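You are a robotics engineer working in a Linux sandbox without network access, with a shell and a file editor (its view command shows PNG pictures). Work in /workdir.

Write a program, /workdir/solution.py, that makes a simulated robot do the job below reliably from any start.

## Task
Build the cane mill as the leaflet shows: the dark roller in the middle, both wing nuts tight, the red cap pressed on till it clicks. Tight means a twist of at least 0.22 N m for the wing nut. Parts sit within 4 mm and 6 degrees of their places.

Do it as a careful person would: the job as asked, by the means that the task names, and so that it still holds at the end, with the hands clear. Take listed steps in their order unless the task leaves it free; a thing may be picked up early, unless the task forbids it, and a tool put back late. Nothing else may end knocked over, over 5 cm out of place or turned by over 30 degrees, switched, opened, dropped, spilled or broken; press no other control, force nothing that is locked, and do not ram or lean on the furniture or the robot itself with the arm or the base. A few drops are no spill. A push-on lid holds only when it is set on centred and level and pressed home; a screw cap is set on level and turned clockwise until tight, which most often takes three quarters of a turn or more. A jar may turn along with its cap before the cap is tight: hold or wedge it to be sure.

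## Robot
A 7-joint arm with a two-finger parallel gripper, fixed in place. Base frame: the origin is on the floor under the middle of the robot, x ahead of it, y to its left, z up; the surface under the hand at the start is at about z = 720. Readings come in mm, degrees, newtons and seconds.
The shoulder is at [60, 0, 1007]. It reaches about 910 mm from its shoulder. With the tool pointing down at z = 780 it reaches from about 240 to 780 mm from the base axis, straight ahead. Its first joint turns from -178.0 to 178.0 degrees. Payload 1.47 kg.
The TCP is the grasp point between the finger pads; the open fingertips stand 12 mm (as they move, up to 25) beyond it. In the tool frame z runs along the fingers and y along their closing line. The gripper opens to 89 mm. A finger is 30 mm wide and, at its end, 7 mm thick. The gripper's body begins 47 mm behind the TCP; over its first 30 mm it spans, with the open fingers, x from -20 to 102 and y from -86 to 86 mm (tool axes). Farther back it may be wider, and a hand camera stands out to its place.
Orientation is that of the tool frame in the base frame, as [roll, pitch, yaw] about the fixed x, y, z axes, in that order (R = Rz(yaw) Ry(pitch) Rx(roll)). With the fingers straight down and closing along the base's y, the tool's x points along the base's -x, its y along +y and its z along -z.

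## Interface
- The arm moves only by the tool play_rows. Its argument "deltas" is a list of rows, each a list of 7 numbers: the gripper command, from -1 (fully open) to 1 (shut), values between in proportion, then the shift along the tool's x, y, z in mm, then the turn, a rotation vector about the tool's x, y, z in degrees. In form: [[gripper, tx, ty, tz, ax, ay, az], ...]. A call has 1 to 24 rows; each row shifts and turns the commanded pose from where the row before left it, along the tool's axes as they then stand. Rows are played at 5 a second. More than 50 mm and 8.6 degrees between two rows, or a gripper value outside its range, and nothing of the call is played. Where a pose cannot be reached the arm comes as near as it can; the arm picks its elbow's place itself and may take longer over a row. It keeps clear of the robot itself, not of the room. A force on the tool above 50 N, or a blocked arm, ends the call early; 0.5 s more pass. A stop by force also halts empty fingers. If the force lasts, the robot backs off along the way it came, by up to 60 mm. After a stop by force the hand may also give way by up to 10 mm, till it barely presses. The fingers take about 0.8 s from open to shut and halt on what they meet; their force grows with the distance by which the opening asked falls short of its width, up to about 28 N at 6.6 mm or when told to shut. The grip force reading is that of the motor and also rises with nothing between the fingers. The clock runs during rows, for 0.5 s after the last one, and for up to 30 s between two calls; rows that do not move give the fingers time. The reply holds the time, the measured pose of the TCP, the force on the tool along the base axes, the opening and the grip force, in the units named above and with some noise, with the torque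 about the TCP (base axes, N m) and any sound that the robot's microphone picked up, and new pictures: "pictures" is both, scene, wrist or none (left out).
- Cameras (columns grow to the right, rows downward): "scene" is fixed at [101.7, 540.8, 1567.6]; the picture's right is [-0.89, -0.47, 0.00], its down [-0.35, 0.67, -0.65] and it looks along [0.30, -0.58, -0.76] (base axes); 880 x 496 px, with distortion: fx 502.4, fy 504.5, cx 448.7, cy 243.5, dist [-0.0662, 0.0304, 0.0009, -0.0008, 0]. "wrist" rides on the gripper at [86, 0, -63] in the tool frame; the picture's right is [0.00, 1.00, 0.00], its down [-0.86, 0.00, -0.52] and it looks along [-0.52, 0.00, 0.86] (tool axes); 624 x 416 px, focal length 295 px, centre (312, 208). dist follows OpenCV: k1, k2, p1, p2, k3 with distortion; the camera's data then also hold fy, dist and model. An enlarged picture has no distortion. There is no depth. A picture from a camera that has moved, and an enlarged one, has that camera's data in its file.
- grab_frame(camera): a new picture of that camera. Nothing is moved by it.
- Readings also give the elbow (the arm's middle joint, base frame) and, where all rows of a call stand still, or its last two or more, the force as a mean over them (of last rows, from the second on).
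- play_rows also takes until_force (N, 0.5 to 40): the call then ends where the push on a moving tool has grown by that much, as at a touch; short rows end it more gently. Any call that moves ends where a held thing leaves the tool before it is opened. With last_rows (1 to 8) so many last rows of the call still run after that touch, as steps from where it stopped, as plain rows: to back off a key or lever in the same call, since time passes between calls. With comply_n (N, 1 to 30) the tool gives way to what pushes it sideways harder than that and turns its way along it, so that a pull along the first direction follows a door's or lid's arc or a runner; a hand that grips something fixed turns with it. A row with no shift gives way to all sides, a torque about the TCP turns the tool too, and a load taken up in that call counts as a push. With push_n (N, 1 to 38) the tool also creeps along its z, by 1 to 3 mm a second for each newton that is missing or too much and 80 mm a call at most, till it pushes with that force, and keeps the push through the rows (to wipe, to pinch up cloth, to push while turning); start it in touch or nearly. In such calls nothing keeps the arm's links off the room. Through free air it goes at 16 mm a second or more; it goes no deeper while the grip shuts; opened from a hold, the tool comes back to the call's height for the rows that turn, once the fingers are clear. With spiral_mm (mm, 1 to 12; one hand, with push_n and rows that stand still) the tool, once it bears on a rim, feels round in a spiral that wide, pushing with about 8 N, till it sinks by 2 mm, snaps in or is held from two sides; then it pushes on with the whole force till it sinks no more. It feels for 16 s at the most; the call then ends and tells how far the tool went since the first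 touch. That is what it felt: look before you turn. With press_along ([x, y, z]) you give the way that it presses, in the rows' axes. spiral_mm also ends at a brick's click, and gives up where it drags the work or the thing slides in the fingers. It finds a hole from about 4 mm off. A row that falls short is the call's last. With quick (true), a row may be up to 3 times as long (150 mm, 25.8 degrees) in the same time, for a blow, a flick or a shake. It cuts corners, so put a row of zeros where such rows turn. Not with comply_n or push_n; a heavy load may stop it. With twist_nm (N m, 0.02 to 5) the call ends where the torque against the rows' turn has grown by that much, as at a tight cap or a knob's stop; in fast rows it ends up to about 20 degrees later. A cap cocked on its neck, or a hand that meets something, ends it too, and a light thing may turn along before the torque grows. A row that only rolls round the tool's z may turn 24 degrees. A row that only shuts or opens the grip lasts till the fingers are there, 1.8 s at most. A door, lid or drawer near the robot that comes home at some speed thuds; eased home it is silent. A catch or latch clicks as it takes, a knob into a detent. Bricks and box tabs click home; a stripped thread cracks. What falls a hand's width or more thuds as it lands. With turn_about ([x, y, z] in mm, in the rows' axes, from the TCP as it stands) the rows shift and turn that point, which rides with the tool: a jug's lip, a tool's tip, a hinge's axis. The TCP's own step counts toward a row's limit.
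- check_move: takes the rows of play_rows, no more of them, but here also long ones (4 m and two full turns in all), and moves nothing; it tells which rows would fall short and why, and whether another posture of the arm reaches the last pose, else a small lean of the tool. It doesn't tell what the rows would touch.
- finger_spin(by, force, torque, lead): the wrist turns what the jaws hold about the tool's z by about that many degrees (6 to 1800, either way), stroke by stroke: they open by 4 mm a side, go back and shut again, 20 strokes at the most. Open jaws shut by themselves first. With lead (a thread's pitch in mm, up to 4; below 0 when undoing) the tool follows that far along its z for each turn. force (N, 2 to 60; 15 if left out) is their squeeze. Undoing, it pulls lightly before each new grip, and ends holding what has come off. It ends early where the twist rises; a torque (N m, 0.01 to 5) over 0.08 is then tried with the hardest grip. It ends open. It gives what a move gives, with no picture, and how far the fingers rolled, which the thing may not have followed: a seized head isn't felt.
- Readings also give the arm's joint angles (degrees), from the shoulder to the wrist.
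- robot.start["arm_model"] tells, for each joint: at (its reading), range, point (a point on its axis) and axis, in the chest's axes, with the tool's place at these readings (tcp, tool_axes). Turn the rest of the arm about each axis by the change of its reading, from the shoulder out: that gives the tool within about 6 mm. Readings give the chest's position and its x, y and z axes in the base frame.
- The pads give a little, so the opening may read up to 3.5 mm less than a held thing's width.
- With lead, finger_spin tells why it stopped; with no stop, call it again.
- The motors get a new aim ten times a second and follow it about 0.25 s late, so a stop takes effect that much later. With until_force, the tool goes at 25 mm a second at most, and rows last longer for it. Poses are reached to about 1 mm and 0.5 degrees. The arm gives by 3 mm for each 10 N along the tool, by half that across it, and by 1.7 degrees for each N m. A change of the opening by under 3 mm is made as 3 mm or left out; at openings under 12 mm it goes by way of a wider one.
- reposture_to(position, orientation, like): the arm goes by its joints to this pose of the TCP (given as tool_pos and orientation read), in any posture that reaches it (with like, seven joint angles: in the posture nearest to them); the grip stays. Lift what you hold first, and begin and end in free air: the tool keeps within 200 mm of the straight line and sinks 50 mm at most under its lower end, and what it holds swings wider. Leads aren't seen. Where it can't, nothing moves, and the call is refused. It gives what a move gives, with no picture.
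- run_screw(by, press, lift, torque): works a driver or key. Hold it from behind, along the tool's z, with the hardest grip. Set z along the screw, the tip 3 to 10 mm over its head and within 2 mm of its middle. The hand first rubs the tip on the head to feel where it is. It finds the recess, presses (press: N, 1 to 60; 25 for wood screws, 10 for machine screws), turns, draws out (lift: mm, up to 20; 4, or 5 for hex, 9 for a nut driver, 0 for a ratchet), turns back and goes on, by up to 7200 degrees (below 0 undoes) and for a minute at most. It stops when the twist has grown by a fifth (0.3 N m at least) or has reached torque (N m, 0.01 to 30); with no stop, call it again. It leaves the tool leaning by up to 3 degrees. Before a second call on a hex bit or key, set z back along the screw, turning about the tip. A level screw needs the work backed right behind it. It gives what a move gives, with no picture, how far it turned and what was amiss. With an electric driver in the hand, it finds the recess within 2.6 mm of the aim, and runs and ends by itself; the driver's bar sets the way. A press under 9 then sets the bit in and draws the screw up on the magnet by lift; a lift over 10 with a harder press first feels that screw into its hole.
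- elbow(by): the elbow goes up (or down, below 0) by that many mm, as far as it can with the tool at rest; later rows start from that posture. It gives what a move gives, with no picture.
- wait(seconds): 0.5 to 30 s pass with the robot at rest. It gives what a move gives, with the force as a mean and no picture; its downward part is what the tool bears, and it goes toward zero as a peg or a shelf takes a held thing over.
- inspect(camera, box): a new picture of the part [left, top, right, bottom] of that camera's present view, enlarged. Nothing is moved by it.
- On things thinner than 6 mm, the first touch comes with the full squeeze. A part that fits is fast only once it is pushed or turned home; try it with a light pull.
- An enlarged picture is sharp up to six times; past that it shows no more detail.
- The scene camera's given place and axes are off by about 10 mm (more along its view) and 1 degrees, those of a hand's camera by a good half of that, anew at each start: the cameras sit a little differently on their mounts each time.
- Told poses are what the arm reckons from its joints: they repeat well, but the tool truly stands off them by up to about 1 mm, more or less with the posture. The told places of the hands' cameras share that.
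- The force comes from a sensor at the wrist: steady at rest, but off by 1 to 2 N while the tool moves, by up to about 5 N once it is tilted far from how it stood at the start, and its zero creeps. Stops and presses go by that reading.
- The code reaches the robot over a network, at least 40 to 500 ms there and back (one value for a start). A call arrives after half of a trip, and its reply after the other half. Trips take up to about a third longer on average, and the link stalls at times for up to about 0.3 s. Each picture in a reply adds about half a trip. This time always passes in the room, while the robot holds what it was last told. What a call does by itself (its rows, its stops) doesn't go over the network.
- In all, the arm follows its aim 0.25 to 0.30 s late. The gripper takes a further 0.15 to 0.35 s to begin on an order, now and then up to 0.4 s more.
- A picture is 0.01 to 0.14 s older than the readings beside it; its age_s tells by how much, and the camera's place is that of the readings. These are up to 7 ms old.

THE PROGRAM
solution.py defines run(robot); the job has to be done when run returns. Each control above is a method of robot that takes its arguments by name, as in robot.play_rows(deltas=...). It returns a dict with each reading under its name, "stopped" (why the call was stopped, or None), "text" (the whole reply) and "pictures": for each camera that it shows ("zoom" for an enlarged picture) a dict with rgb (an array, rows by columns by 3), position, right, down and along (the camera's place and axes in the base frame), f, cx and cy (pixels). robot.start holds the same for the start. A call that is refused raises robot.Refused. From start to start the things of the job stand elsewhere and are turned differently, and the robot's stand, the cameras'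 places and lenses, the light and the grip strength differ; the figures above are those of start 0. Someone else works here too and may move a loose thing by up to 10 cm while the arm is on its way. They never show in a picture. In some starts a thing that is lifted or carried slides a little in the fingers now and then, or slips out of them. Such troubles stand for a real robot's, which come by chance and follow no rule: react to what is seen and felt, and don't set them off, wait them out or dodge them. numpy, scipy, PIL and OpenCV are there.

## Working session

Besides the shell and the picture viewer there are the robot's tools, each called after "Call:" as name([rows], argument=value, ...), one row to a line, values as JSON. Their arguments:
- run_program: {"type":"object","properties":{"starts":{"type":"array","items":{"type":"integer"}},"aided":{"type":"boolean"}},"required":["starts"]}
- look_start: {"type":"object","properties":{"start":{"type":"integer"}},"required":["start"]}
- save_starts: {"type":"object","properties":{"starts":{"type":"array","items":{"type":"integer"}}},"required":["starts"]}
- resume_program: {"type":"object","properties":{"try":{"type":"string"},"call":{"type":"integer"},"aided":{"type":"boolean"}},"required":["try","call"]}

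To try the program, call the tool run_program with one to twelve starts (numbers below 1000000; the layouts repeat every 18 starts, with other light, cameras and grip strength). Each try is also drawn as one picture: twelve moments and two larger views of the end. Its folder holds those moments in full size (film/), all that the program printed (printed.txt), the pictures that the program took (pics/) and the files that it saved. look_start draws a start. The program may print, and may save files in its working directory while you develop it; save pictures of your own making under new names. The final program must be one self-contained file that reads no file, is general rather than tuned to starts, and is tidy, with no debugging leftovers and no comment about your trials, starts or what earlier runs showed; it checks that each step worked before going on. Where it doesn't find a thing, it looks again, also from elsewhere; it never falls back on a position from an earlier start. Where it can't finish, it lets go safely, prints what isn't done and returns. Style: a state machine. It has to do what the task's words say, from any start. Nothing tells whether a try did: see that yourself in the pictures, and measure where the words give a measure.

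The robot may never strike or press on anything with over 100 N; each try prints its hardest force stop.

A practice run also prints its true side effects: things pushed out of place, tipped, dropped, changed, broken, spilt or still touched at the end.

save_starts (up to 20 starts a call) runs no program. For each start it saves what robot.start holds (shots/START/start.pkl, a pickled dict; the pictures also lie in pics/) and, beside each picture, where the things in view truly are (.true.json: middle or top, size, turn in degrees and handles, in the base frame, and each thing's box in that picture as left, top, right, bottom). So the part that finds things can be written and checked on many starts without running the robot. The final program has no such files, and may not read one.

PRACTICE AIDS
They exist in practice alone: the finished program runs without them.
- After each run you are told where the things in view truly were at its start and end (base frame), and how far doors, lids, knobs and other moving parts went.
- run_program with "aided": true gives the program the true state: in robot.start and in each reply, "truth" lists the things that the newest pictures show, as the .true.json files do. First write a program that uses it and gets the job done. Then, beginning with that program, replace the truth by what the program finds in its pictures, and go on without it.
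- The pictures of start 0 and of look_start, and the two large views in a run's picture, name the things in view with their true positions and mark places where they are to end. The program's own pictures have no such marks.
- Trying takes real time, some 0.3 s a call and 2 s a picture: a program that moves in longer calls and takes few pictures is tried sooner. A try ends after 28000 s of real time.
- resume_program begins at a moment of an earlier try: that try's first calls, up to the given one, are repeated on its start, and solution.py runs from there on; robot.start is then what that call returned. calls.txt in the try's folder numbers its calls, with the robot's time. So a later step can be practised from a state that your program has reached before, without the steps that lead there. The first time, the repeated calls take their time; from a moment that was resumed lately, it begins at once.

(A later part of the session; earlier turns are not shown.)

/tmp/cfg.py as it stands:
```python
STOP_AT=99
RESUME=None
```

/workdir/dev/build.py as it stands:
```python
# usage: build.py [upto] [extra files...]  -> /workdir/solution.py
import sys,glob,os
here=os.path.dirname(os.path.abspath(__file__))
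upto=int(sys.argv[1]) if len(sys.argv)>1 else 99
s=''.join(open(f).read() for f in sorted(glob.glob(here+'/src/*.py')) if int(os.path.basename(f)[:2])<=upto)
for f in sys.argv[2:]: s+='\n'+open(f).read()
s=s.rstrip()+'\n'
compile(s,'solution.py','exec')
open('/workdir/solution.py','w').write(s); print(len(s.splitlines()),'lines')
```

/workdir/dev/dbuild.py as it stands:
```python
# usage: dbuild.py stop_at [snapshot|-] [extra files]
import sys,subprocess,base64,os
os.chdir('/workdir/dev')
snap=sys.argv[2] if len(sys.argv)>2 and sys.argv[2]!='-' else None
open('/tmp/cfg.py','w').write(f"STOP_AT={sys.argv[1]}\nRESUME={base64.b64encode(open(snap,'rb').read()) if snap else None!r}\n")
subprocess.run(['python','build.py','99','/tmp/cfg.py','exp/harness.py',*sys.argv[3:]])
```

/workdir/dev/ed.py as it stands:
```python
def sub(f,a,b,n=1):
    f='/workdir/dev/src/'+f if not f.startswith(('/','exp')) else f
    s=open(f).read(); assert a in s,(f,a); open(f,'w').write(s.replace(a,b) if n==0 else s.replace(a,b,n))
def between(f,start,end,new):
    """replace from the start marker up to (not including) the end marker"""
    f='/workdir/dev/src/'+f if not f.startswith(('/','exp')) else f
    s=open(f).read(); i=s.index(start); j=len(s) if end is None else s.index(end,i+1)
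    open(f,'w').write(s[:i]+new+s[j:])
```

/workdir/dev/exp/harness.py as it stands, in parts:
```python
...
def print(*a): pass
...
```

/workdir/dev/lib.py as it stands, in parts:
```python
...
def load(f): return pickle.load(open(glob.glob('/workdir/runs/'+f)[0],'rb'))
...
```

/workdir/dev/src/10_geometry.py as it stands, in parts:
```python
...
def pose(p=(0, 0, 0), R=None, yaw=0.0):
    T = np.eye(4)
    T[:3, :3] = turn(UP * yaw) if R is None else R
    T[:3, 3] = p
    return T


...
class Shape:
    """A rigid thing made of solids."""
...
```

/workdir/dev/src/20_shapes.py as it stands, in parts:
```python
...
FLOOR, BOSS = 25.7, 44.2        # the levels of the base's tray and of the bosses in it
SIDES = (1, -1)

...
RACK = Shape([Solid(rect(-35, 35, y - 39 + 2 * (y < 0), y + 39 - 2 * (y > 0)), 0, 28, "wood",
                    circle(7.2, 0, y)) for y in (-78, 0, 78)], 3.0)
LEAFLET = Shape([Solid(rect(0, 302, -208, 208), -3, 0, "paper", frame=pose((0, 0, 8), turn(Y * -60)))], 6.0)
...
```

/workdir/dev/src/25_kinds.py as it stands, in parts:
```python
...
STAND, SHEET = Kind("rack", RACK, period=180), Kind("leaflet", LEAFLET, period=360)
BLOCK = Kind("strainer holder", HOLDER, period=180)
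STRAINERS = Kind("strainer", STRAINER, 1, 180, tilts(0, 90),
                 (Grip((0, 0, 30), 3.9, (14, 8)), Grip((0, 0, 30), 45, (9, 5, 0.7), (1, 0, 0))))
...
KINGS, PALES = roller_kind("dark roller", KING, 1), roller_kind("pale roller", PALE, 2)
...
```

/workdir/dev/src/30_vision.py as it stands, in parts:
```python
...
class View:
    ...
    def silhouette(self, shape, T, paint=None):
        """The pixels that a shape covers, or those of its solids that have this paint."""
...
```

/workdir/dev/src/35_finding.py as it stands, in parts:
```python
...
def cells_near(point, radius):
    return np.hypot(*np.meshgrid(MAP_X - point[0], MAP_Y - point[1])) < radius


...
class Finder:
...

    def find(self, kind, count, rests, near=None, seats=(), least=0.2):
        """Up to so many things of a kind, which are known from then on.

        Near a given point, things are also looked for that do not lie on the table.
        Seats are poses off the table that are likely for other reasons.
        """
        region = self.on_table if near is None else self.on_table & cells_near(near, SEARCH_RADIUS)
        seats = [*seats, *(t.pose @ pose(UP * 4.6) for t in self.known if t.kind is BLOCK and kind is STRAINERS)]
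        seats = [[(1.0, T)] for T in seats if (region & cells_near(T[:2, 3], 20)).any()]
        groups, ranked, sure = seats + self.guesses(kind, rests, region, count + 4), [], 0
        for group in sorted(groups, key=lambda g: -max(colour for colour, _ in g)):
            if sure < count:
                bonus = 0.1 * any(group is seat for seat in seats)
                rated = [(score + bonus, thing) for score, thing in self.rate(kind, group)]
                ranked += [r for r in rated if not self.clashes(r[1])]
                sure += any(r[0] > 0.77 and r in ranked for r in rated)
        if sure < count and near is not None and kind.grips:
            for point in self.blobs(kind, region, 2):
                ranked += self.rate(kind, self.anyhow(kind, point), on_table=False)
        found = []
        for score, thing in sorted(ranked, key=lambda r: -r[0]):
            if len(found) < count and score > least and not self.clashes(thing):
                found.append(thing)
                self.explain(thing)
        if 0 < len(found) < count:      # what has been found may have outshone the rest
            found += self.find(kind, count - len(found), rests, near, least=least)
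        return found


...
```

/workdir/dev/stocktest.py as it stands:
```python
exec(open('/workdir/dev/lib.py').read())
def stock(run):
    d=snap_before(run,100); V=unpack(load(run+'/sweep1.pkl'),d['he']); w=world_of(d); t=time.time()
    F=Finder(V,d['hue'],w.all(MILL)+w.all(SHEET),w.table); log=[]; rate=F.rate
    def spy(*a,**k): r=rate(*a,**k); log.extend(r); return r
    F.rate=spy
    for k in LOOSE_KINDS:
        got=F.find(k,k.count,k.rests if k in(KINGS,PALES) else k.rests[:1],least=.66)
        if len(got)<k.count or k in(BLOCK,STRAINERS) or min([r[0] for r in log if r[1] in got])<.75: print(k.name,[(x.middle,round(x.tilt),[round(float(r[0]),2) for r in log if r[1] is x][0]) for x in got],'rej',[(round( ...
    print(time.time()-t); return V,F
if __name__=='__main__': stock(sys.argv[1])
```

View /tmp/a.png

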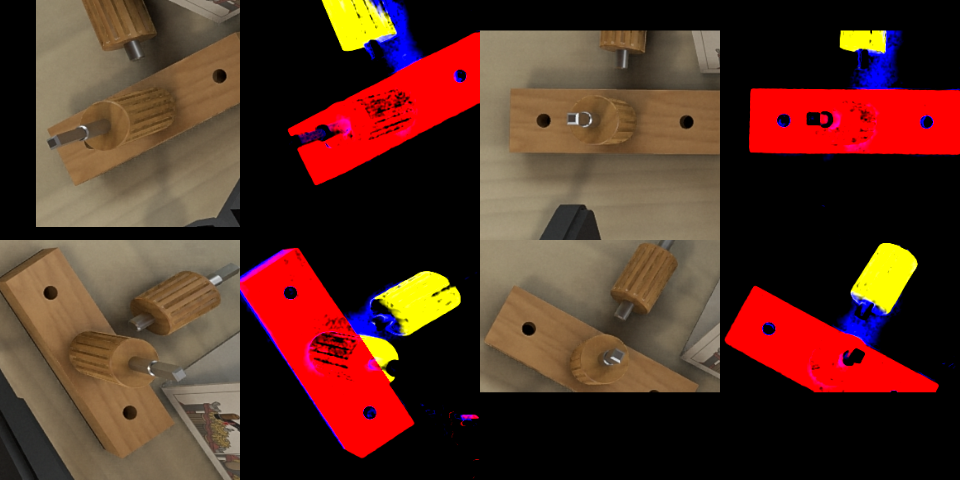

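```bash
cd /workdir/dev; sed -n 176,190p /tmp/src_v5/35_finding.py; grep -n "def rack_holes" -A5 /tmp/src_v5/*; python - <<'E'
import json,glob
for s in range(18):
    R={}
    for f in glob.glob(f'/workdir/shots/{s}/pics/*.true.json'):
        for t in json.load(open(f))['things']:
            if 'roller' in t['name']: R[tuple(t['centre'])]=(t['name'][:4],[int(c) for c in t['centre']],t['tilt'])
    print(s,list(R.values()))
E
```

```text
    def seats(self, kind, region):
        """Guesses that the colour maps cannot give: in the rack, in the strainer's holder."""
        if kind is STRAINERS:
            found = [(1.0, holder_slot(t)) for t in self.known if t.kind is BLOCK]
        else:
            holes = [T for t in self.known if t.kind is STAND and kind in (KINGS, PALES) for T in rack_holes(t)]
            found = [(self.paint_share(kind, T), T) for T in holes]
        return [[seat] for seat in found if (region & cells_near(seat[1][:2, 3], 20)).any()]

    def paint_share(self, kind, T):
        """How much of a thing's main solid shows its paint."""
        masks = [v.silhouette(Shape(kind.shape.solids[:1]), T) > 0 for v in self.views]
        shown = np.concatenate([p[kind.paint][m] for p, m in zip(self.paints, masks)])
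        return float(shown.sum() / 255 / max(len(shown), 1))

/tmp/src_v5/35_finding.py:49:def rack_holes(rack):
/tmp/src_v5/35_finding.py-50-    return [rack.pose @ pose((0, k * RACK_PITCH, 6.5)) for k in (-1, 0, 1)]
/tmp/src_v5/35_finding.py-51-
/tmp/src_v5/35_finding.py-52-
/tmp/src_v5/35_finding.py-53-def holder_slot(holder):
/tmp/src_v5/35_finding.py-54-    return holder.pose @ pose((0, 0, 4.6))
0 [('pale', [516, 271, 786], 0), ('dark', [695, 15, 798], 0)]
1 [('pale', [481, 379, 786], 0), ('dark', [748, 131, 798], 0)]
2 [('pale', [750, 497, 744], 90), ('dark', [433, 320, 798], 0)]
3 [('pale', [293, 340, 786], 0), ('dark', [442, 138, 798], 0)]
4 [('pale', [349, 404, 786], 0), ('dark', [436, 347, 805], 0)]
5 [('pale', [657, 435, 786], 0), ('dark', [654, -45, 798], 0)]
6 [('pale', [595, 472, 786], 0), ('dark', [413, 164, 798], 0)]
7 [('pale', [699, 294, 786], 0), ('dark', [377, 415, 798], 0)]
8 [('pale', [358, 536, 786], 0), ('dark', [354, 299, 798], 0)]
9 [('pale', [289, 623, 786], 0), ('dark', [640, 145, 768], 61)]
10 [('pale', [336, 527, 786], 0), ('dark', [387, 93, 798], 0)]
11 [('pale', [569, 267, 744], 90), ('dark', [460, 39, 798], 0)]
12 [('pale', [501, 432, 786], 0), ('dark', [683, -64, 798], 0)]
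13 [('pale', [670, 440, 786], 0), ('dark', [389, 84, 798], 0)]
14 [('pale', [461, 377, 786], 0), ('dark', [657, 107, 798], 0)]
15 [('pale', [731, 160, 744], 90), ('dark', [424, 272, 798], 0)]
16 [('pale', [478, 323, 786], 0), ('dark', [448, 240, 798], 0)]
17 [('pale', [547, 425, 786], 0), ('dark', [645, 36, 744], 90)]
```

```bash
cd /workdir/dev; python - <<'E'
from ed import *
between('35_finding.py','''        seats = [*seats, *(t.pose''','''        groups, ranked, sure =''','''        seats = [[(self.paint_share(kind, T), T)] for T in [*seats, *self.slots(kind)]
                 if (region & cells_near(T[:2, 3], 20)).any()]
''')
sub('35_finding.py','''    def find(self, kind''','''    def slots(self, kind):
        """The places that the rack and the holder offer, where the colour maps show little."""
        offers = {(BLOCK, STRAINERS): [(0, 0, 4.6)]}
        offers[STAND, KINGS] = offers[STAND, PALES] = [(0, y, 6.5) for y in RACK_HOLES]
        return [t.pose @ pose(at) for t in self.known for at in offers.get((t.kind, kind), ())]

    def paint_share(self, kind, T):
        """How much of a thing's main solid shows its paint; bare steel mirrors what is round it."""
        masks = [v.silhouette(Shape(kind.shape.solids[:1]), T) > 0 for v in self.views]
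        shown = np.concatenate([p[kind.paint][m] for p, m in zip(self.paints, masks)])
        return 1.0 if kind.paint == "steel" else float(shown.sum() / 255 / max(len(shown), 1))

    def find(self, kind''')
sub('20_shapes.py','for y in (-78, 0, 78)]','for y in RACK_HOLES]')
sub('20_shapes.py','SIDES = (1, -1)','RACK_HOLES = (-78.0, 0.0, 78.0)\nSIDES = (1, -1)')
sub('/workdir/dev/stocktest.py','(BLOCK,STRAINERS)','(KINGS,PALES)')
E
(for r in 27 20 21; do echo $r; python stocktest.py 026_start$r; done > /tmp/a.txt &  for r in 22 33 34; do echo $r; python stocktest.py 026_start$r; done > /tmp/b.txt; wait); cat /tmp/a.txt /tmp/b.txt | sed 's/array//g'
```

```text
27
dark roller [(([640.6, 144. , 768.8]), 60, 0.77)] rej []
pale roller [(([598.4, 281.2, 786. ]), 0, 0.89), (([290., 622., 786.]), 0, 0.85)] rej [(0.3, ([532. , 351.1, 792.5])), (0.27, ([530.9, 428.5, 792.5]))]
43.565590620040894
20
dark roller [(([432.5, 320.1, 800.1]), 0, 0.85)] rej []
pale roller [(([748.8, 496.9, 744. ]), 90, 0.84), (([452.8, 174. , 786. ]), 0, 0.82)] rej [(0.28, ([669.4, 281.9, 792.5])), (0.24, ([621.5, 457.3, 792.5]))]
45.53207349777222
21
dark roller [(([442.4, 138.5, 798. ]), 0, 0.89)] rej []
pale roller [(([293.2, 340.2, 786. ]), 0, 0.86), (([344.5, 252.8, 786. ]), 0, 0.85)] rej [(0.28, ([562. , 296.6, 788.4])), (0.25, ([580.5, 146.3, 792.5]))]
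45.893657207489014
22
dark roller [(([436. , 346.2, 798. ]), 0, 0.73)] rej [(-0.08, ([465.3, 428. , 804.5])), (-0.12, ([465.8, 511.8, 804.5]))]
pale roller [(([559.2, 189.7, 786. ]), 0, 0.87), (([348.9, 403.5, 786. ]), 0, 0.86)] rej [(0.24, ([464.9, 427.6, 792.5])), (0.19, ([467.7, 517.7, 792.5]))]
55.58669137954712
33
dark roller [(([423.4, 271.3, 798. ]), 0, 0.91)] rej []
pale roller [(([606.3, 170.2, 792.5]), 0, 0.85), (([729.5, 160. , 744. ]), 90, 0.8)] rej [(0.33, ([615.3,  97.8, 792.5])), (0.31, ([597.8, 247.9, 792.5]))]
40.886115312576294
34
dark roller [(([447.8, 240.8, 798. ]), 0, 0.9)] rej []
pale roller [(([609.2, 131.3, 786. ]), 0, 0.9), (([478.4, 323. , 786. ]), 0, 0.9)] rej [(0.33, ([558.8, 331.7, 792.5])), (0.27, ([565.9, 247.3, 792.5]))]
44.66434383392334
```

```bash
cd /workdir/dev; python dbuild.py 99
```

```text
2238 lines
```

Call:
run_program(starts=[38,52,51,45,47,53])

```text
start 38: the program ran to its end; ended at 2148 s after 992 calls; force stops 0; side effects: none; picture: runs/027_start38/film.png
truly, at the start (base frame, mm): pale roller middle [750.0, 497.0, 744.0], turned 105.0 degrees; brass bush middle [450.0, 251.0, 731.0], turned -69.0 degrees; brass bush middle [480.0, 474.0, 731.0], turned -3.0 degrees; brass bush middle [697.0, 201.0, 731.0], turned -156.0 degrees; black pillar middle [397.0, -303.0, 757.0], turned -82.0 degrees; brass bush middle [598.0, 584.0, 731.0], turned 35.0 degrees; brass bush middle [523.0, 528.0, 731.0], turned -83.0 degrees; brass bush middle [424.0, 502.0, 731.0], turned 107.0 degrees; dark king roller middle [433.0, 320.0, 798.0], turned -105.0 degrees; red head beam middle [679.0, -24.0, 726.0], turned -84.0 degrees; yellow gear middle [621.0, -242.0, 731.0], turned -80.0 degrees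; yellow gear middle [461.0, -263.0, 731.0], turned 3.0 degrees; black pillar middle [463.0, -166.0, 757.0], turned -87.0 degrees; yellow gear middle [420.0, -398.0, 731.0], turned -144.0 degrees; mill crank middle [328.0, -172.0, 751.0], turned 80.0 degrees; juice strainer middle [438.0, -81.0, 744.0], turned -70.0 degrees
truly, at the end (base frame, mm): pale roller middle [580.0, 19.0, 818.0], turned 15.0 degrees; black pillar middle [580.0, 177.0, 801.0], turned 29.0 degrees; dark king roller middle [579.0, 70.0, 830.0], turned -179.0 degrees; red head beam middle [580.0, 70.0, 845.0], turned -90.0 degrees; yellow gear middle [580.0, 121.0, 871.0], turned -166.0 degrees; yellow gear middle [580.0, 19.0, 871.0], turned -75.0 degrees; black pillar middle [580.0, -36.0, 801.0], turned -174.0 degrees; yellow gear middle [579.0, 70.0, 871.0], turned -90.0 degrees; mill crank middle [533.0, 70.0, 911.0], turned -179.0 degrees; juice strainer middle [530.0, 70.0, 765.0], turned 90.0 degrees; pale roller middle [580.0, 121.0, 818.0], turned 105.0 degrees; wing nut middle [580.0, -36.0, 864.0], turned -24.0 degrees; wing nut middle [580.0, 176.0, 864.0], turned -16.0 degrees; red shaft cap middle [578.0, 70.0, 907.0], turned 174.0 degrees; leaflet middle [846.0, 75.0, 853.0], turned -93.0 degrees; strainer holder middle [438.0, -81.0, 728.0], turned -70.0 degrees
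built 20 calls 992 real 3274s cpu 282s

start 52: the program ran to its end; ended at 1422 s after 756 calls; force stops 0; side effects: none; picture: runs/027_start52/film.png
truly, at the start (base frame, mm): pale roller middle [478.0, 323.0, 786.0], turned 8.0 degrees; brass bush middle [411.0, 358.0, 731.0], turned 132.0 degrees; brass bush middle [377.0, 431.0, 731.0], turned 11.0 degrees; brass bush middle [712.0, 362.0, 731.0], turned -16.0 degrees; black pillar middle [358.0, -96.0, 757.0], turned 47.0 degrees; brass bush middle [283.0, 373.0, 731.0], turned -25.0 degrees; brass bush middle [310.0, 146.0, 731.0], turned -83.0 degrees; brass bush middle [671.0, 274.0, 731.0], turned 158.0 degrees; dark king roller middle [448.0, 240.0, 798.0], turned -3.0 degrees; red head beam middle [432.0, -24.0, 726.0], turned -85.0 degrees; yellow gear middle [412.0, -238.0, 731.0], turned -122.0 degrees; yellow gear middle [547.0, -222.0, 731.0], turned 88.0 degrees; black pillar middle [643.0, -301.0, 757.0], turned 16.0 degrees; yellow gear middle [394.0, -428.0, 731.0], turned -140.0 degrees; mill crank middle [308.0, -344.0, 751.0], turned 92.0 degrees; juice strainer middle [335.0, -11.0, 744.0], turned -118.0 degrees
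truly, at the end (base frame, mm): pale roller middle [531.0, -31.0, 818.0], turned -75.0 degrees; black pillar middle [530.0, -87.0, 801.0], turned -1.0 degrees; dark king roller middle [529.0, 20.0, 830.0], turned 0.0 degrees; red head beam middle [530.0, 19.0, 845.0], turned 90.0 degrees; yellow gear middle [530.0, -32.0, 871.0], turned -165.0 degrees; yellow gear middle [530.0, 71.0, 871.0], turned -165.0 degrees; black pillar middle [530.0, 125.0, 801.0], turned 106.0 degrees; yellow gear middle [529.0, 19.0, 871.0], turned -90.0 degrees; mill crank middle [483.0, 19.0, 911.0], turned -180.0 degrees; juice strainer middle [480.0, 20.0, 765.0], turned -90.0 degrees; pale roller middle [531.0, 71.0, 818.0], turned -75.0 degrees; wing nut middle [530.0, 126.0, 864.0], turned 177.0 degrees; wing nut middle [530.0, -86.0, 864.0], turned -32.0 degrees; red shaft cap middle [528.0, 19.0, 907.0], turned 76.0 degrees; strainer holder middle [335.0, -11.0, 728.0], turned -118.0 degrees; leaflet middle [813.0, 22.0, 853.0], turned -91.0 degrees
built 20 calls 756 real 2209s cpu 181s

start 51: the program ran to its end; ended at 1925 s after 949 calls; force stops 0; side effects: none; picture: runs/027_start51/film.png
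truly, at the start (base frame, mm): pale roller middle [731.0, 160.0, 744.0], turned 86.0 degrees; brass bush middle [278.0, 148.0, 731.0], turned 177.0 degrees; brass bush middle [211.0, 41.0, 731.0], turned -98.0 degrees; brass bush middle [209.0, 99.0, 731.0], turned 174.0 degrees; black pillar middle [596.0, -228.0, 757.0], turned -89.0 degrees; brass bush middle [230.0, 220.0, 731.0], turned -18.0 degrees; brass bush middle [276.0, -64.0, 731.0], turned 35.0 degrees; brass bush middle [323.0, 62.0, 731.0], turned -154.0 degrees; dark king roller middle [424.0, 272.0, 798.0], turned -133.0 degrees; red head beam middle [437.0, -600.0, 726.0], turned -53.0 degrees; yellow gear middle [320.0, -255.0, 731.0], turned -169.0 degrees; yellow gear middle [532.0, -337.0, 731.0], turned 89.0 degrees; black pillar middle [491.0, -434.0, 757.0], turned -127.0 degrees; yellow gear middle [222.0, -398.0, 731.0], turned -11.0 degrees; mill crank middle [400.0, -364.0, 751.0], turned 64.0 degrees; juice strainer middle [304.0, -170.0, 744.0], turned -103.0 degrees
truly, at the end (base frame, mm): pale roller middle [480.0, -181.0, 818.0], turned 15.0 degrees; black pillar middle [480.0, -236.0, 801.0], turned -128.0 degrees; dark king roller middle [478.0, -130.0, 830.0], turned 178.0 degrees; red head beam middle [479.0, -130.0, 845.0], turned -90.0 degrees; yellow gear middle [480.0, -79.0, 871.0], turned -168.0 degrees; yellow gear middle [480.0, -181.0, 871.0], turned 17.0 degrees; black pillar middle [481.0, -24.0, 801.0], turned -147.0 degrees; yellow gear middle [478.0, -130.0, 871.0], turned -2.0 degrees; mill crank middle [433.0, -129.0, 912.0], turned 179.0 degrees; juice strainer middle [431.0, -130.0, 765.0], turned -90.0 degrees; pale roller middle [480.0, -79.0,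 818.0], turned -165.0 degrees; wing nut middle [480.0, -236.0, 864.0], turned -50.0 degrees; wing nut middle [480.0, -24.0, 864.0], turned 159.0 degrees; red shaft cap middle [477.0, -129.0, 907.0], turned -79.0 degrees; strainer holder middle [304.0, -170.0, 728.0], turned -103.0 degrees; leaflet middle [759.0, -130.0, 853.0], turned -90.0 degrees
built 20 calls 949 real 3276s cpu 310s

start 45: the program ran to its end; ended at 1597 s after 839 calls; force stops 0; side effects: none; picture: runs/027_start45/film.png
truly, at the start (base frame, mm): pale roller middle [289.0, 623.0, 786.0], turned -110.0 degrees; brass bush middle [751.0, 378.0, 731.0], turned -60.0 degrees; brass bush middle [613.0, 424.0, 731.0], turned 83.0 degrees; brass bush middle [279.0, 312.0, 731.0], turned 161.0 degrees; black pillar middle [714.0, -225.0, 757.0], turned -70.0 degrees; brass bush middle [334.0, 426.0, 731.0], turned -123.0 degrees; brass bush middle [356.0, 296.0, 731.0], turned -86.0 degrees; brass bush middle [326.0, 526.0, 731.0], turned 106.0 degrees; dark king roller middle [640.0, 145.0, 768.0], turned 129.0 degrees; red head beam middle [377.0, -86.0, 726.0], turned 89.0 degrees; yellow gear middle [496.0, -251.0, 731.0], turned 29.0 degrees; yellow gear middle [294.0, -248.0, 731.0], turned 107.0 degrees; black pillar middle [579.0, -44.0, 757.0], turned -109.0 degrees; yellow gear middle [387.0, -278.0, 731.0], turned -52.0 degrees; mill crank middle [467.0, -130.0, 751.0], turned 45.0 degrees; juice strainer middle [375.0, 132.0, 744.0], turned -83.0 degrees
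truly, at the end (base frame, mm): pale roller middle [480.0, 172.0, 818.0], turned -75.0 degrees; black pillar middle [480.0, 226.0, 801.0], turned 7.0 degrees; dark king roller middle [480.0, 121.0, 830.0], turned -89.0 degrees; red head beam middle [480.0, 121.0, 845.0], turned -90.0 degrees; yellow gear middle [480.0, 69.0, 871.0], turned 15.0 degrees; yellow gear middle [480.0, 121.0, 871.0], turned -178.0 degrees; black pillar middle [480.0, 15.0, 801.0], turned -52.0 degrees; yellow gear middle [480.0, 172.0, 871.0], turned 105.0 degrees; mill crank middle [435.0, 119.0, 912.0], turned -179.0 degrees; juice strainer middle [430.0, 120.0, 765.0], turned -90.0 degrees; pale roller middle [480.0, 69.0, 818.0], turned 105.0 degrees; wing nut middle [480.0, 14.0, 864.0], turned 162.0 degrees; wing nut middle [480.0, 226.0, 864.0], turned 8.0 degrees; red shaft cap middle [479.0, 121.0, 906.0], turned 178.0 degrees; strainer holder middle [375.0, 132.0, 728.0], turned -83.0 degrees; leaflet middle [762.0, 107.0, 853.0], turned -91.0 degrees
built 20 calls 839 real 2620s cpu 213s

start 47: the program ran to its end; ended at 1736 s after 836 calls; force stops 0; side effects: none; picture: runs/027_start47/film.png
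truly, at the start (base frame, mm): pale roller middle [569.0, 267.0, 744.0], turned -103.0 degrees; brass bush middle [517.0, 118.0, 731.0], turned 133.0 degrees; brass bush middle [732.0, -26.0, 731.0], turned -105.0 degrees; brass bush middle [519.0, 257.0, 731.0], turned -105.0 degrees; black pillar middle [678.0, -424.0, 757.0], turned 17.0 degrees; brass bush middle [791.0, 206.0, 731.0], turned 138.0 degrees; brass bush middle [595.0, 407.0, 731.0], turned -169.0 degrees; brass bush middle [411.0, 220.0, 731.0], turned 116.0 degrees; dark king roller middle [460.0, 39.0, 798.0], turned -106.0 degrees; red head beam middle [484.0, -482.0, 726.0], turned -95.0 degrees; yellow gear middle [505.0, -71.0, 731.0], turned 174.0 degrees; yellow gear middle [570.0, -349.0, 731.0], turned -110.0 degrees; black pillar middle [510.0, -184.0, 757.0], turned 31.0 degrees; yellow gear middle [807.0, -362.0, 731.0], turned 105.0 degrees; mill crank middle [686.0, -335.0, 751.0], turned 99.0 degrees; juice strainer middle [455.0, -156.0, 744.0], turned -90.0 degrees
truly, at the end (base frame, mm): pale roller middle [630.0, -181.0, 818.0], turned 105.0 degrees; black pillar middle [630.0, -237.0, 801.0], turned -8.0 degrees; dark king roller middle [630.0, -130.0, 830.0], turned -89.0 degrees; red head beam middle [630.0, -130.0, 845.0], turned -90.0 degrees; yellow gear middle [630.0, -79.0, 871.0], turned -165.0 degrees; yellow gear middle [629.0, -129.0, 871.0], turned -90.0 degrees; black pillar middle [630.0, -25.0, 801.0], turned 7.0 degrees; yellow gear middle [631.0, -182.0, 871.0], turned 15.0 degrees; mill crank middle [584.0, -130.0, 911.0], turned -179.0 degrees; juice strainer middle [580.0, -130.0, 765.0], turned -90.0 degrees; pale roller middle [630.0, -79.0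, 818.0], turned 105.0 degrees; wing nut middle [630.0, -236.0, 864.0], turned 137.0 degrees; wing nut middle [630.0, -24.0, 864.0], turned -21.0 degrees; red shaft cap middle [628.0, -130.0, 907.0], turned 26.0 degrees; strainer holder middle [455.0, -156.0, 728.0], turned -90.0 degrees; leaflet middle [908.0, -58.0, 853.0], turned -87.0 degrees
built 20 calls 836 real 2689s cpu 204s

start 53: the program ran to its end; ended at 1794 s after 948 calls; force stops 0; side effects: none; picture: runs/027_start53/film.png
truly, at the start (base frame, mm): pale roller middle [547.0, 425.0, 786.0], turned -96.0 degrees; brass bush middle [341.0, 86.0, 731.0], turned -166.0 degrees; brass bush middle [488.0, 356.0, 731.0], turned -20.0 degrees; brass bush middle [380.0, 174.0, 731.0], turned 51.0 degrees; black pillar middle [486.0, -358.0, 757.0], turned 108.0 degrees; brass bush middle [536.0, 204.0, 731.0], turned 6.0 degrees; brass bush middle [314.0, 332.0, 731.0], turned 132.0 degrees; brass bush middle [301.0, 142.0, 731.0], turned 5.0 degrees; dark king roller middle [645.0, 36.0, 744.0], turned 175.0 degrees; red head beam middle [642.0, -526.0, 726.0], turned -43.0 degrees; yellow gear middle [427.0, -265.0, 731.0], turned 121.0 degrees; yellow gear middle [643.0, -254.0, 731.0], turned 81.0 degrees; black pillar middle [393.0, -188.0, 757.0], turned 82.0 degrees; yellow gear middle [309.0, -565.0, 731.0], turned 36.0 degrees; mill crank middle [468.0, -467.0, 751.0], turned -95.0 degrees; juice strainer middle [420.0, -86.0, 744.0], turned -107.0 degrees
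truly, at the end (base frame, mm): pale roller middle [530.0, -131.0, 818.0], turned 106.0 degrees; black pillar middle [530.0, -187.0, 801.0], turned 7.0 degrees; dark king roller middle [530.0, -80.0, 830.0], turned -180.0 degrees; red head beam middle [530.0, -80.0, 845.0], turned -90.0 degrees; yellow gear middle [531.0, -30.0, 871.0], turned 105.0 degrees; yellow gear middle [530.0, -132.0, 871.0], turned 106.0 degrees; black pillar middle [530.0, 25.0, 801.0], turned 172.0 degrees; yellow gear middle [529.0, -81.0, 871.0], turned 90.0 degrees; mill crank middle [484.0, -80.0, 912.0], turned -180.0 degrees; juice strainer middle [480.0, -81.0, 765.0], turned 90.0 degrees; pale roller middle [530.0, -29.0, 818.0], turned -75.0 degrees; wing nut middle [530.0, 26.0, 864.0], turned 162.0 degrees; wing nut middle [530.0, -186.0, 864.0], turned -40.0 degrees; red shaft cap middle [529.0, -80.0, 907.0], turned 23.0 degrees; strainer holder middle [420.0, -86.0, 728.0], turned -107.0 degrees; leaflet middle [810.0, -81.0, 853.0], turned -90.0 degrees
built 20 calls 948 real 2880s cpu 231s
```

View /workdir/runs/027_start38/film.png

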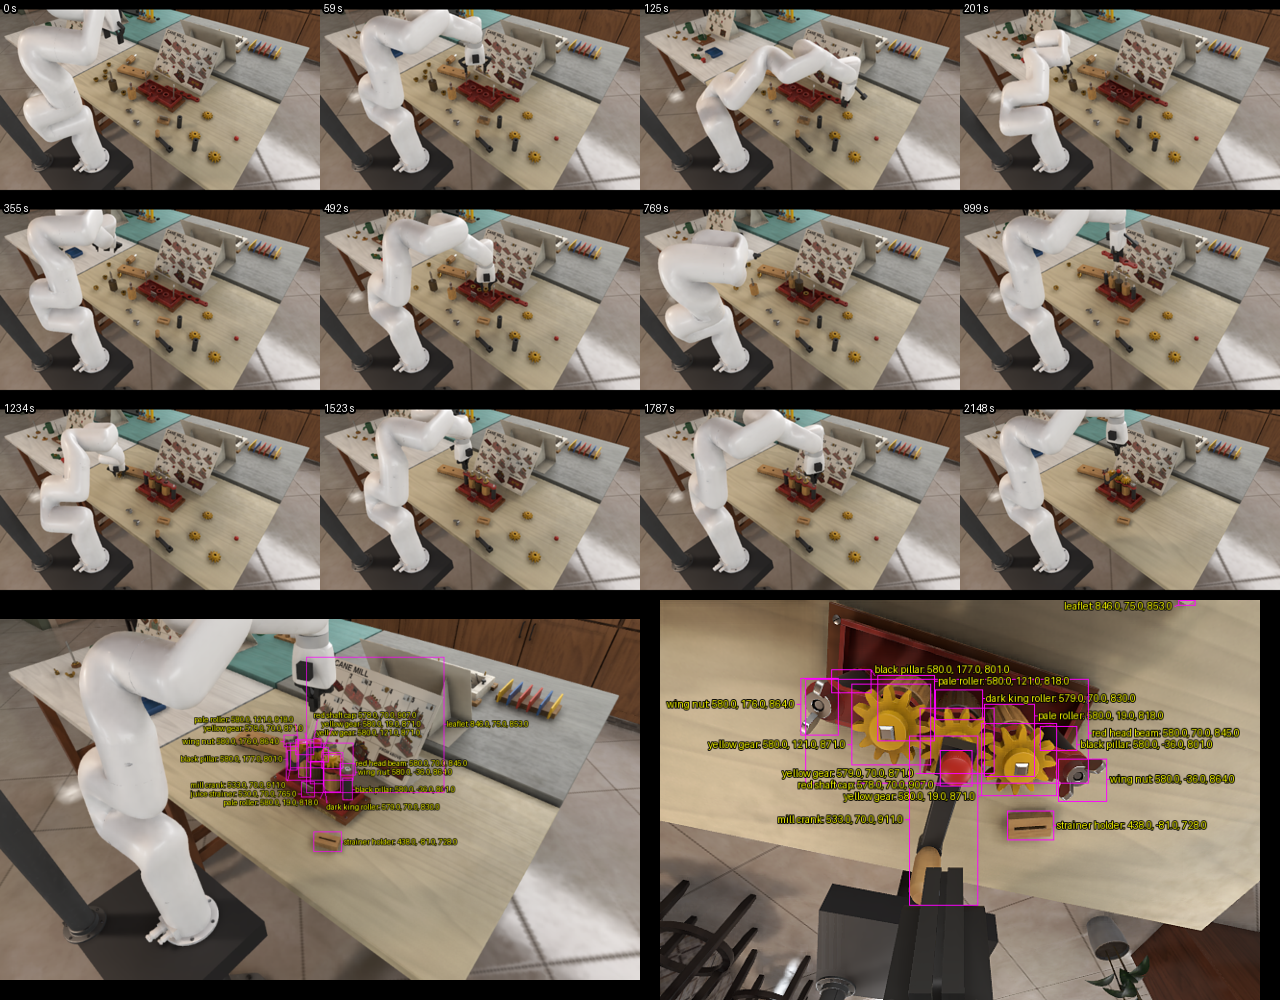

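```bash
cd /workdir/runs; for r in 027*; do echo "== $r"; grep -E "TROUBLE|thud|moved \[\(|SLIDE|build=False" $r/log.txt | cut -c1-170; done; ls 027_start38; cat 027_start38/printed.txt | tail
```

```text
== 027_start38
  plan head beam [678.2 -22.7 726.]@0 build=False g3 hc2.0 c0.5 lean 0/0 spin 72/67 to [689.7 -188.1 746.8]
70 [453s] SLIDE strainer
  106 t204 rows 11r z-225 -> part [-108.4 398.2 211.4] yaw -133.7 tilt 0.2 F [0.4 -0.1 0.2] Mz -0.01 w 0.00 heard: thud | @11: the held thing left the tool
106 TROUBLE in pick: the way up was stopped (stopped in row 11: the held thing left the tool; the commanded pose is now the measured one)
  130 t251 reposture_to -> part [2.4 45.5 226.2] yaw -160.5 tilt 0.2 F [1.5 -5.1 0.1] Mz -0.02 w 0.00 heard: thud, thud | stopped: the held thing left the tool
130 TROUBLE in seat: a move over the table was stopped (the held thing left the tool; the commanded pose is now the measured one)
  plan bush [613.9 239.9 733.3]@71 build=False g1 hc3.6 c8.5 lean 1/20 spin -123/-35 to [371.5 440.4 756.7]
  plan pale roller [748.4 497.9 744.]@90 build=False g1 hc2.9 c8.1 lean 36/36 spin 25/-137 to [416.7 286.4 756.1]
  plan pale roller [748.8 496.8 744.1]@90 build=False g1 hc3.6 c8.7 lean 37/36 spin 26/124 to [413.7 286. 758.7]
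  plan pale roller [406. 283.3 744.]@90 build=False g0 hc0.9 c7.0 lean 33/57 spin 122/-6 to [404.9 278.4 853.5]
  plan pale roller [406. 283.4 744.6]@90 build=False g1 hc2.0 c7.4 lean 33/57 spin 130/-6 to [403.2 276.7 786.]
389 TROUBLE in pick: the way up was stopped (stopped in row 5: the held thing left the tool; the commanded pose is now the measured one)
  plan pillar [503.3 -186.5 732.4]@90 build=False g0 hc3.6 c9.1 lean 45/45 spin 3/-6 to [422.2 295.7 782.1]
  plan bush [596.7 584.8 731.5]@0 build=False g0 hc0.0 c2.6 lean 20/20 spin 4/39 to [405.6 283.2 750.1]
  plan bush [370.9 434.6 733.9]@71 build=False g0 hc1.8 c6.2 lean 26/45 spin 145/-3 to [400.9 306.2 750.5]
  plan bush [554.3 413.6 733.5]@71 build=False g0 hc1.8 c3.5 lean 19/0 spin -2/131 to [424.1 320.7 752.6]
  plan bush [422.9 328.3 735.9]@90 build=False g0 hc3.8 c9.2 lean 33/57 spin 130/-3 to [396.4 301.6 750.5]
  plan wing nut [370.3 114.1 729.3]@90 build=False g1 hc2.0 c6.9 lean 0/60 spin -160/-3 to [402.1 307.3 748.9]
679 TROUBLE in set_down: there is no free way for the arm
  plan wing nut [338.2 23. 729.3]@90 build=False g1 hc2.0 c7.0 lean 0/60 spin -162/-3 to [402.1 307.3 748.9]
784 TROUBLE in set_down: there is no free way for the arm
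== 027_start45
  plan strainer [374.5 132.6 743.6]@0 build=False g1 hc2.9 c4.1 lean 10/10 spin 16/3 to [303.4 -374.5 765.2]
  plan dark roller [638.9 144.2 768.8]@60 build=False g1 hc2.0 c7.0 lean 19/45 spin -160/30 to [331.7 462.9 787.8]
  196 t343 rows 8r z104 -> part [-155.3 337. 92.7] yaw 135.2 tilt 0.3 F [-0.3 -0.3 -0.3] Mz 0.01 w 3.50 heard: thud | @4: the held thing left the tool
196 TROUBLE in set_down: the way down did not arrive (stopped in row 4: the held thing left the tool; the commanded pose is now the measured one)
  plan dark roller [378.7 498.9 744.]@90 build=False g1 hc2.9 c8.5 lean 36/57 spin 7/0 to [318.7 448.2 781.]
  plan dark roller [378.5 498.7 744.2]@90 build=False g1 hc2.9 c8.4 lean 35/57 spin 8/-0 to [318.7 448.2 781.]
  plan bush [750.8 377.5 731.5]@0 build=False g0 hc0.9 c7.3 lean 33/33 spin 45/-51 to [336.7 378.7 752.2]
  plan wing nut [303.8 137. 729.3]@90 build=False g1 hc2.0 c5.7 lean 0/60 spin 22/-6 to [331.2 371.5 748.9]
  plan wing nut [239.8 -75.8 729.3]@90 build=False g4 hc3.2 c5.5 lean 10/10 spin 137/39 to [332.7 379.3 750.]
  plan wing nut [338.6 382.5 729.4]@90 build=False g2 hc2.0 c6.1 lean 0/60 spin 128/5 to [329.6 372.6 748.9]
== 027_start47
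  plan crank [685.7 -335. 750.]@0 build=False g1 hc2.0 c2.0 lean 0/0 spin 55/-3 to [392.7 296.4 776.1]
  plan pale roller [569.1 266.4 744.]@90 build=False g1 hc2.0 c7.4 lean 33/57 spin -141/0 to [466.4 108.9 786.]
  plan pale roller [569.1 266.7 744.2]@90 build=False g1 hc2.0 c7.5 lean 34/57 spin -141/0 to [466.4 108.9 786.]
  plan pillar [676.7 -424.1 757.5]@0 build=False g0 hc0.0 c1.2 lean 10/10 spin -7/0 to [473.8 110.9 788.9]
  plan bush [790.2 204.9 733.1]@3 build=False g0 hc0.0 c1.4 lean 11/10 spin -14/21 to [478. 161.3 750.7]
445 TROUBLE in pick: the bush is not between the fingers
  plan wing nut [379.6 -1.6 729.3]@90 build=False g1 hc2.0 c5.6 lean 0/60 spin 46/6 to [470.3 158.6 748.9]
  plan wing nut [405.3 -288.6 729.3]@90 build=False g1 hc2.0 c6.5 lean 0/60 spin -145/6 to [470.3 158.6 748.9]
  plan gear [806.7 -362. 731.]@0 build=False g0 hc2.9 c7.4 lean 33/33 spin -26/51 to [477.3 162.9 763.2]
== 027_start51
  plan pale roller [728.5 160.7 744.]@90 build=False g1 hc2.0 c3.5 lean 0/0 spin 18/-130 to [429.9 263. 755.]
  plan pale roller [729.2 161.4 744.3]@90 build=False g1 hc4.0 c7.2 lean 18/30 spin 18/-129 to [431.9 270.7 757.9]
  plan pale roller [421.9 260.3 744.]@90 build=False g0 hc0.9 c6.3 lean 33/57 spin -122/6 to [418.2 261.1 853.5]
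  plan pale roller [422.4 259.6 744.]@90 build=False g1 hc2.0 c7.5 lean 34/57 spin -131/6 to [416.1 259.9 786.]
  plan bush [207.2 98.4 731.5]@0 build=False g0 hc0.0 c1.2 lean 10/10 spin -11/6 to [425.9 265.6 750.7]
  plan bush [210.3 42.6 733.5]@3 build=False g0 hc0.9 c2.3 lean 13/10 spin -0/6 to [431. 268.5 749.6]
  plan wing nut [318. 376.1 729.3]@90 build=False g1 hc5.5 c12.0 lean 57/33 spin 111/-3 to [423.6 328.9 750.1]
  509 review wing0.37 moved [(wing nut, array([409.5, 314.5, 732.1]))]
  plan wing nut [223.7 -164.3 729.3]@90 build=False g1 hc2.0 c6.0 lean 0/60 spin -119/-6 to [418.1 288.6 748.9]
611 TROUBLE in set_down: there is no free way for the arm
709 TROUBLE in pick: the gear is not between the fingers
  plan red cap [375.2 -105.1 727.3]@7 build=False g0 hc2.3 c4.1 lean 6/10 spin -157/-6 to [432.3 302.8 750.2]
  plan red cap [374.7 -104.7 727.5]@7 build=False g0 hc1.4 c3.4 lean 5/10 spin 168/-6 to [428.1 298.6 751.2]
847 TROUBLE in check: the crank is not in its place
884 TROUBLE in check: the crank is not in its place
== 027_start52
  plan head beam [431.6 -25. 726.]@0 build=False g3 hc3.0 c0.3 lean 0/0 spin -82/-79 to [397.1 95.6 749.3]
70 [427s] SLIDE strainer
  plan head beam [408.3 -10.1 726.]@0 build=False g0 hc1.6 c5.8 lean 10/10 spin 96/6 to [539.3 -389.1 747.4]
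  plan bush [711.9 360.8 731.5]@0 build=False g0 hc0.0 c1.2 lean 10/10 spin -1/0 to [390.8 330.8 750.7]
  plan wing nut [641.5 -2.2 729.3]@90 build=False g1 hc5.5 c14.3 lean 57/33 spin -100/0 to [406.7 346.7 750.1]
  plan wing nut [385.9 152.5 729.3]@90 build=False g1 hc2.0 c5.6 lean 0/60 spin 13/0 to [385.2 325.2 748.9]
== 027_start53
  plan dark roller [644.9 36.9 744.]@90 build=False g0 hc0.9 c6.4 lean 33/57 spin 93/-12 to [382.3 207.6 853.5]
  176 t306 rows 24r z-56 -> part [-109.5 299.7 219.4] yaw -159.9 tilt 41.4 F [0.5 -0.7 -0.1] Mz 0.08 w 0.00 heard: thud | @16: the held thing left the tool
176 TROUBLE in set_down: a move over the table was stopped (stopped in row 16: the held thing left the tool; the commanded pose is now the measured one)
  188 review bush0.28 bush0.82 pale0.86 moved [(bush, array([536.4, 203.9, 731.5]))]
  plan dark roller [394.5 285.3 744.]@90 build=False g0 hc0.9 c6.3 lean 33/57 spin -75/-12 to [382.3 207.6 853.5]
  plan dark roller [395.8 283.9 744.3]@90 build=False g1 hc2.0 c7.7 lean 33/57 spin -82/-12 to [380.5 205.9 786.]
  289 t516 rows 10r z-253 -> part [-45. -277. 202.1] yaw 139.6 tilt 0.2 F [-0.3 0.2 0.1] Mz 0.01 w 0.00 heard: thud | @8: the held thing left the tool
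289 TROUBLE in pick: the way up was stopped (stopped in row 8: the held thing left the tool; the commanded pose is now the measured one)
  plan pillar [407.6 -333.4 732.4]@90 build=False g0 hc4.9 c11.5 lean 33/57 spin -14/93 to [370.8 201.6 785.3]
  plan head beam [642.4 -526. 726.]@0 build=False g0 hc1.9 c4.3 lean 20/20 spin 1/-0 to [378.7 184. 749.]
415 TROUBLE in pick: the bush is not between the fingers
  plan wing nut [344. -82.1 729.3]@90 build=False g1 hc5.5 c12.6 lean 57/33 spin -111/6 to [457.8 286.4 750.1]
527 TROUBLE in pick: the way up was stopped (stopped in row 5: the held thing left the tool; the commanded pose is now the measured one)
  plan wing nut [405.1 4.1 729.3]@90 build=False g1 hc4.8 c8.7 lean 33/27 spin 165/37 to [429.1 276.3 756.5]
  plan wing nut [345. -101.5 728.5]@119 build=False g1 hc4.8 c7.6 lean 5/33 spin -113/6 to [439.6 275.9 749.6]
  plan wing nut [442.5 273.2 729.4]@90 build=False g2 hc3.6 c7.3 lean 57/3 spin 5/2 to [447.2 280.9 756.2]
887 TROUBLE in check: the crank is not in its place
calls.txt
film
film.png
log.txt
ov_0066_head_beam.jpg
ov_0080_strainer.jpg
ov_0088_strainer.jpg
ov_0094_strainer.jpg
ov_0101_bush.jpg
ov_0124_bush.jpg
ov_0148_bush.jpg
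ov_0156_bush.jpg
ov_0176_bush.jpg
ov_0184_bush.jpg
ov_0197_bush.jpg
ov_0204_bush.jpg
ov_0212_bush.jpg
ov_0224_bush.jpg
ov_0231_bush.jpg
ov_0239_bush.jpg
ov_0252_bush.jpg
ov_0259_dark_roller.jpg
ov_0267_dark_roller.jpg
ov_0273_dark_roller.jpg
ov_0280_pale_roller.jpg
ov_0288_pale_roller.jpg
ov_0294_pale_roller.jpg
ov_0301_pale_roller.jpg
ov_0308_pale_roller.jpg
ov_0316_pale_roller.jpg
ov_0336_pale_roller.jpg
ov_0343_pale_roller.jpg
ov_0352_pale_roller.jpg
ov_0363_pale_roller.jpg
ov_0371_pale_roller.jpg
ov_0377_pale_roller.jpg
ov_0384_pillar.jpg
ov_0407_pillar.jpg
ov_0415_pillar.jpg
ov_0422_pillar.jpg
ov_0429_pillar.jpg
ov_0437_pillar.jpg
ov_0448_pillar.jpg
ov_0456_pillar.jpg
ov_0463_pillar.jpg
ov_0470_head_beam.jpg
ov_0478_head_beam.jpg
ov_0484_head_beam.jpg
ov_0491_bush.jpg
ov_0499_bush.jpg
ov_0510_bush.jpg
ov_0518_bush.jpg
ov_0519_x.jpg
ov_0533_bush.jpg
ov_0540_bush.jpg
ov_0548_bush.jpg
ov_0559_bush.jpg
ov_0567_bush.jpg
ov_0568_x.jpg
ov_0582_bush.jpg
ov_0589_bush.jpg
ov_0597_bush.jpg
ov_0617_bush.jpg
ov_0625_bush.jpg
ov_0636_bush.jpg
ov_0644_bush.jpg
ov_0645_x.jpg
ov_0659_bush.jpg
ov_0666_wing_nut.jpg
ov_0676_wing_nut.jpg
ov_0697_wing_nut.jpg
ov_0705_wing_nut.jpg
ov_0765_wing_nut.jpg
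ov_0772_wing_nut.jpg
ov_0781_wing_nut.jpg
ov_0802_wing_nut.jpg
ov_0810_wing_nut.jpg
ov_0869_wing_nut.jpg
ov_0876_gear.jpg
ov_0884_gear.jpg
ov_0885_x.jpg
ov_0893_gear.jpg
ov_0900_gear.jpg
ov_0908_gear.jpg
ov_0909_x.jpg
ov_0917_gear.jpg
ov_0924_gear.jpg
ov_0932_gear.jpg
ov_0933_x.jpg
ov_0941_gear.jpg
ov_0948_crank.jpg
ov_0956_crank.jpg
ov_0957_x.jpg
ov_0965_crank.jpg
ov_0972_red_cap.jpg
ov_0980_red_cap.jpg
ov_0992_red_cap.jpg
pics
printed.txt
search118.pkl
search142.pkl
search170.pkl
search330.pkl
search401.pkl
search611.pkl
search691.pkl
search796.pkl
snap_118.pkl
snap_142.pkl
snap_170.pkl
snap_197.pkl
snap_224.pkl
snap_252.pkl
snap_273.pkl
snap_294.pkl
snap_302.pkl
snap_330.pkl
snap_337.pkl
snap_356.pkl
snap_377.pkl
snap_401.pkl
snap_422.pkl
snap_441.pkl
snap_463.pkl
snap_484.pkl
snap_503.pkl
snap_533.pkl
snap_552.pkl
snap_582.pkl
snap_60.pkl
snap_611.pkl
snap_629.pkl
snap_659.pkl
snap_691.pkl
snap_73.pkl
snap_765.pkl
snap_796.pkl
snap_869.pkl
snap_893.pkl
snap_917.pkl
snap_94.pkl
snap_941.pkl
snap_965.pkl
snap_992.pkl
solution.py
stops.txt
sweep1.pkl
built 20 calls 992 real 3274s cpu 282s
```

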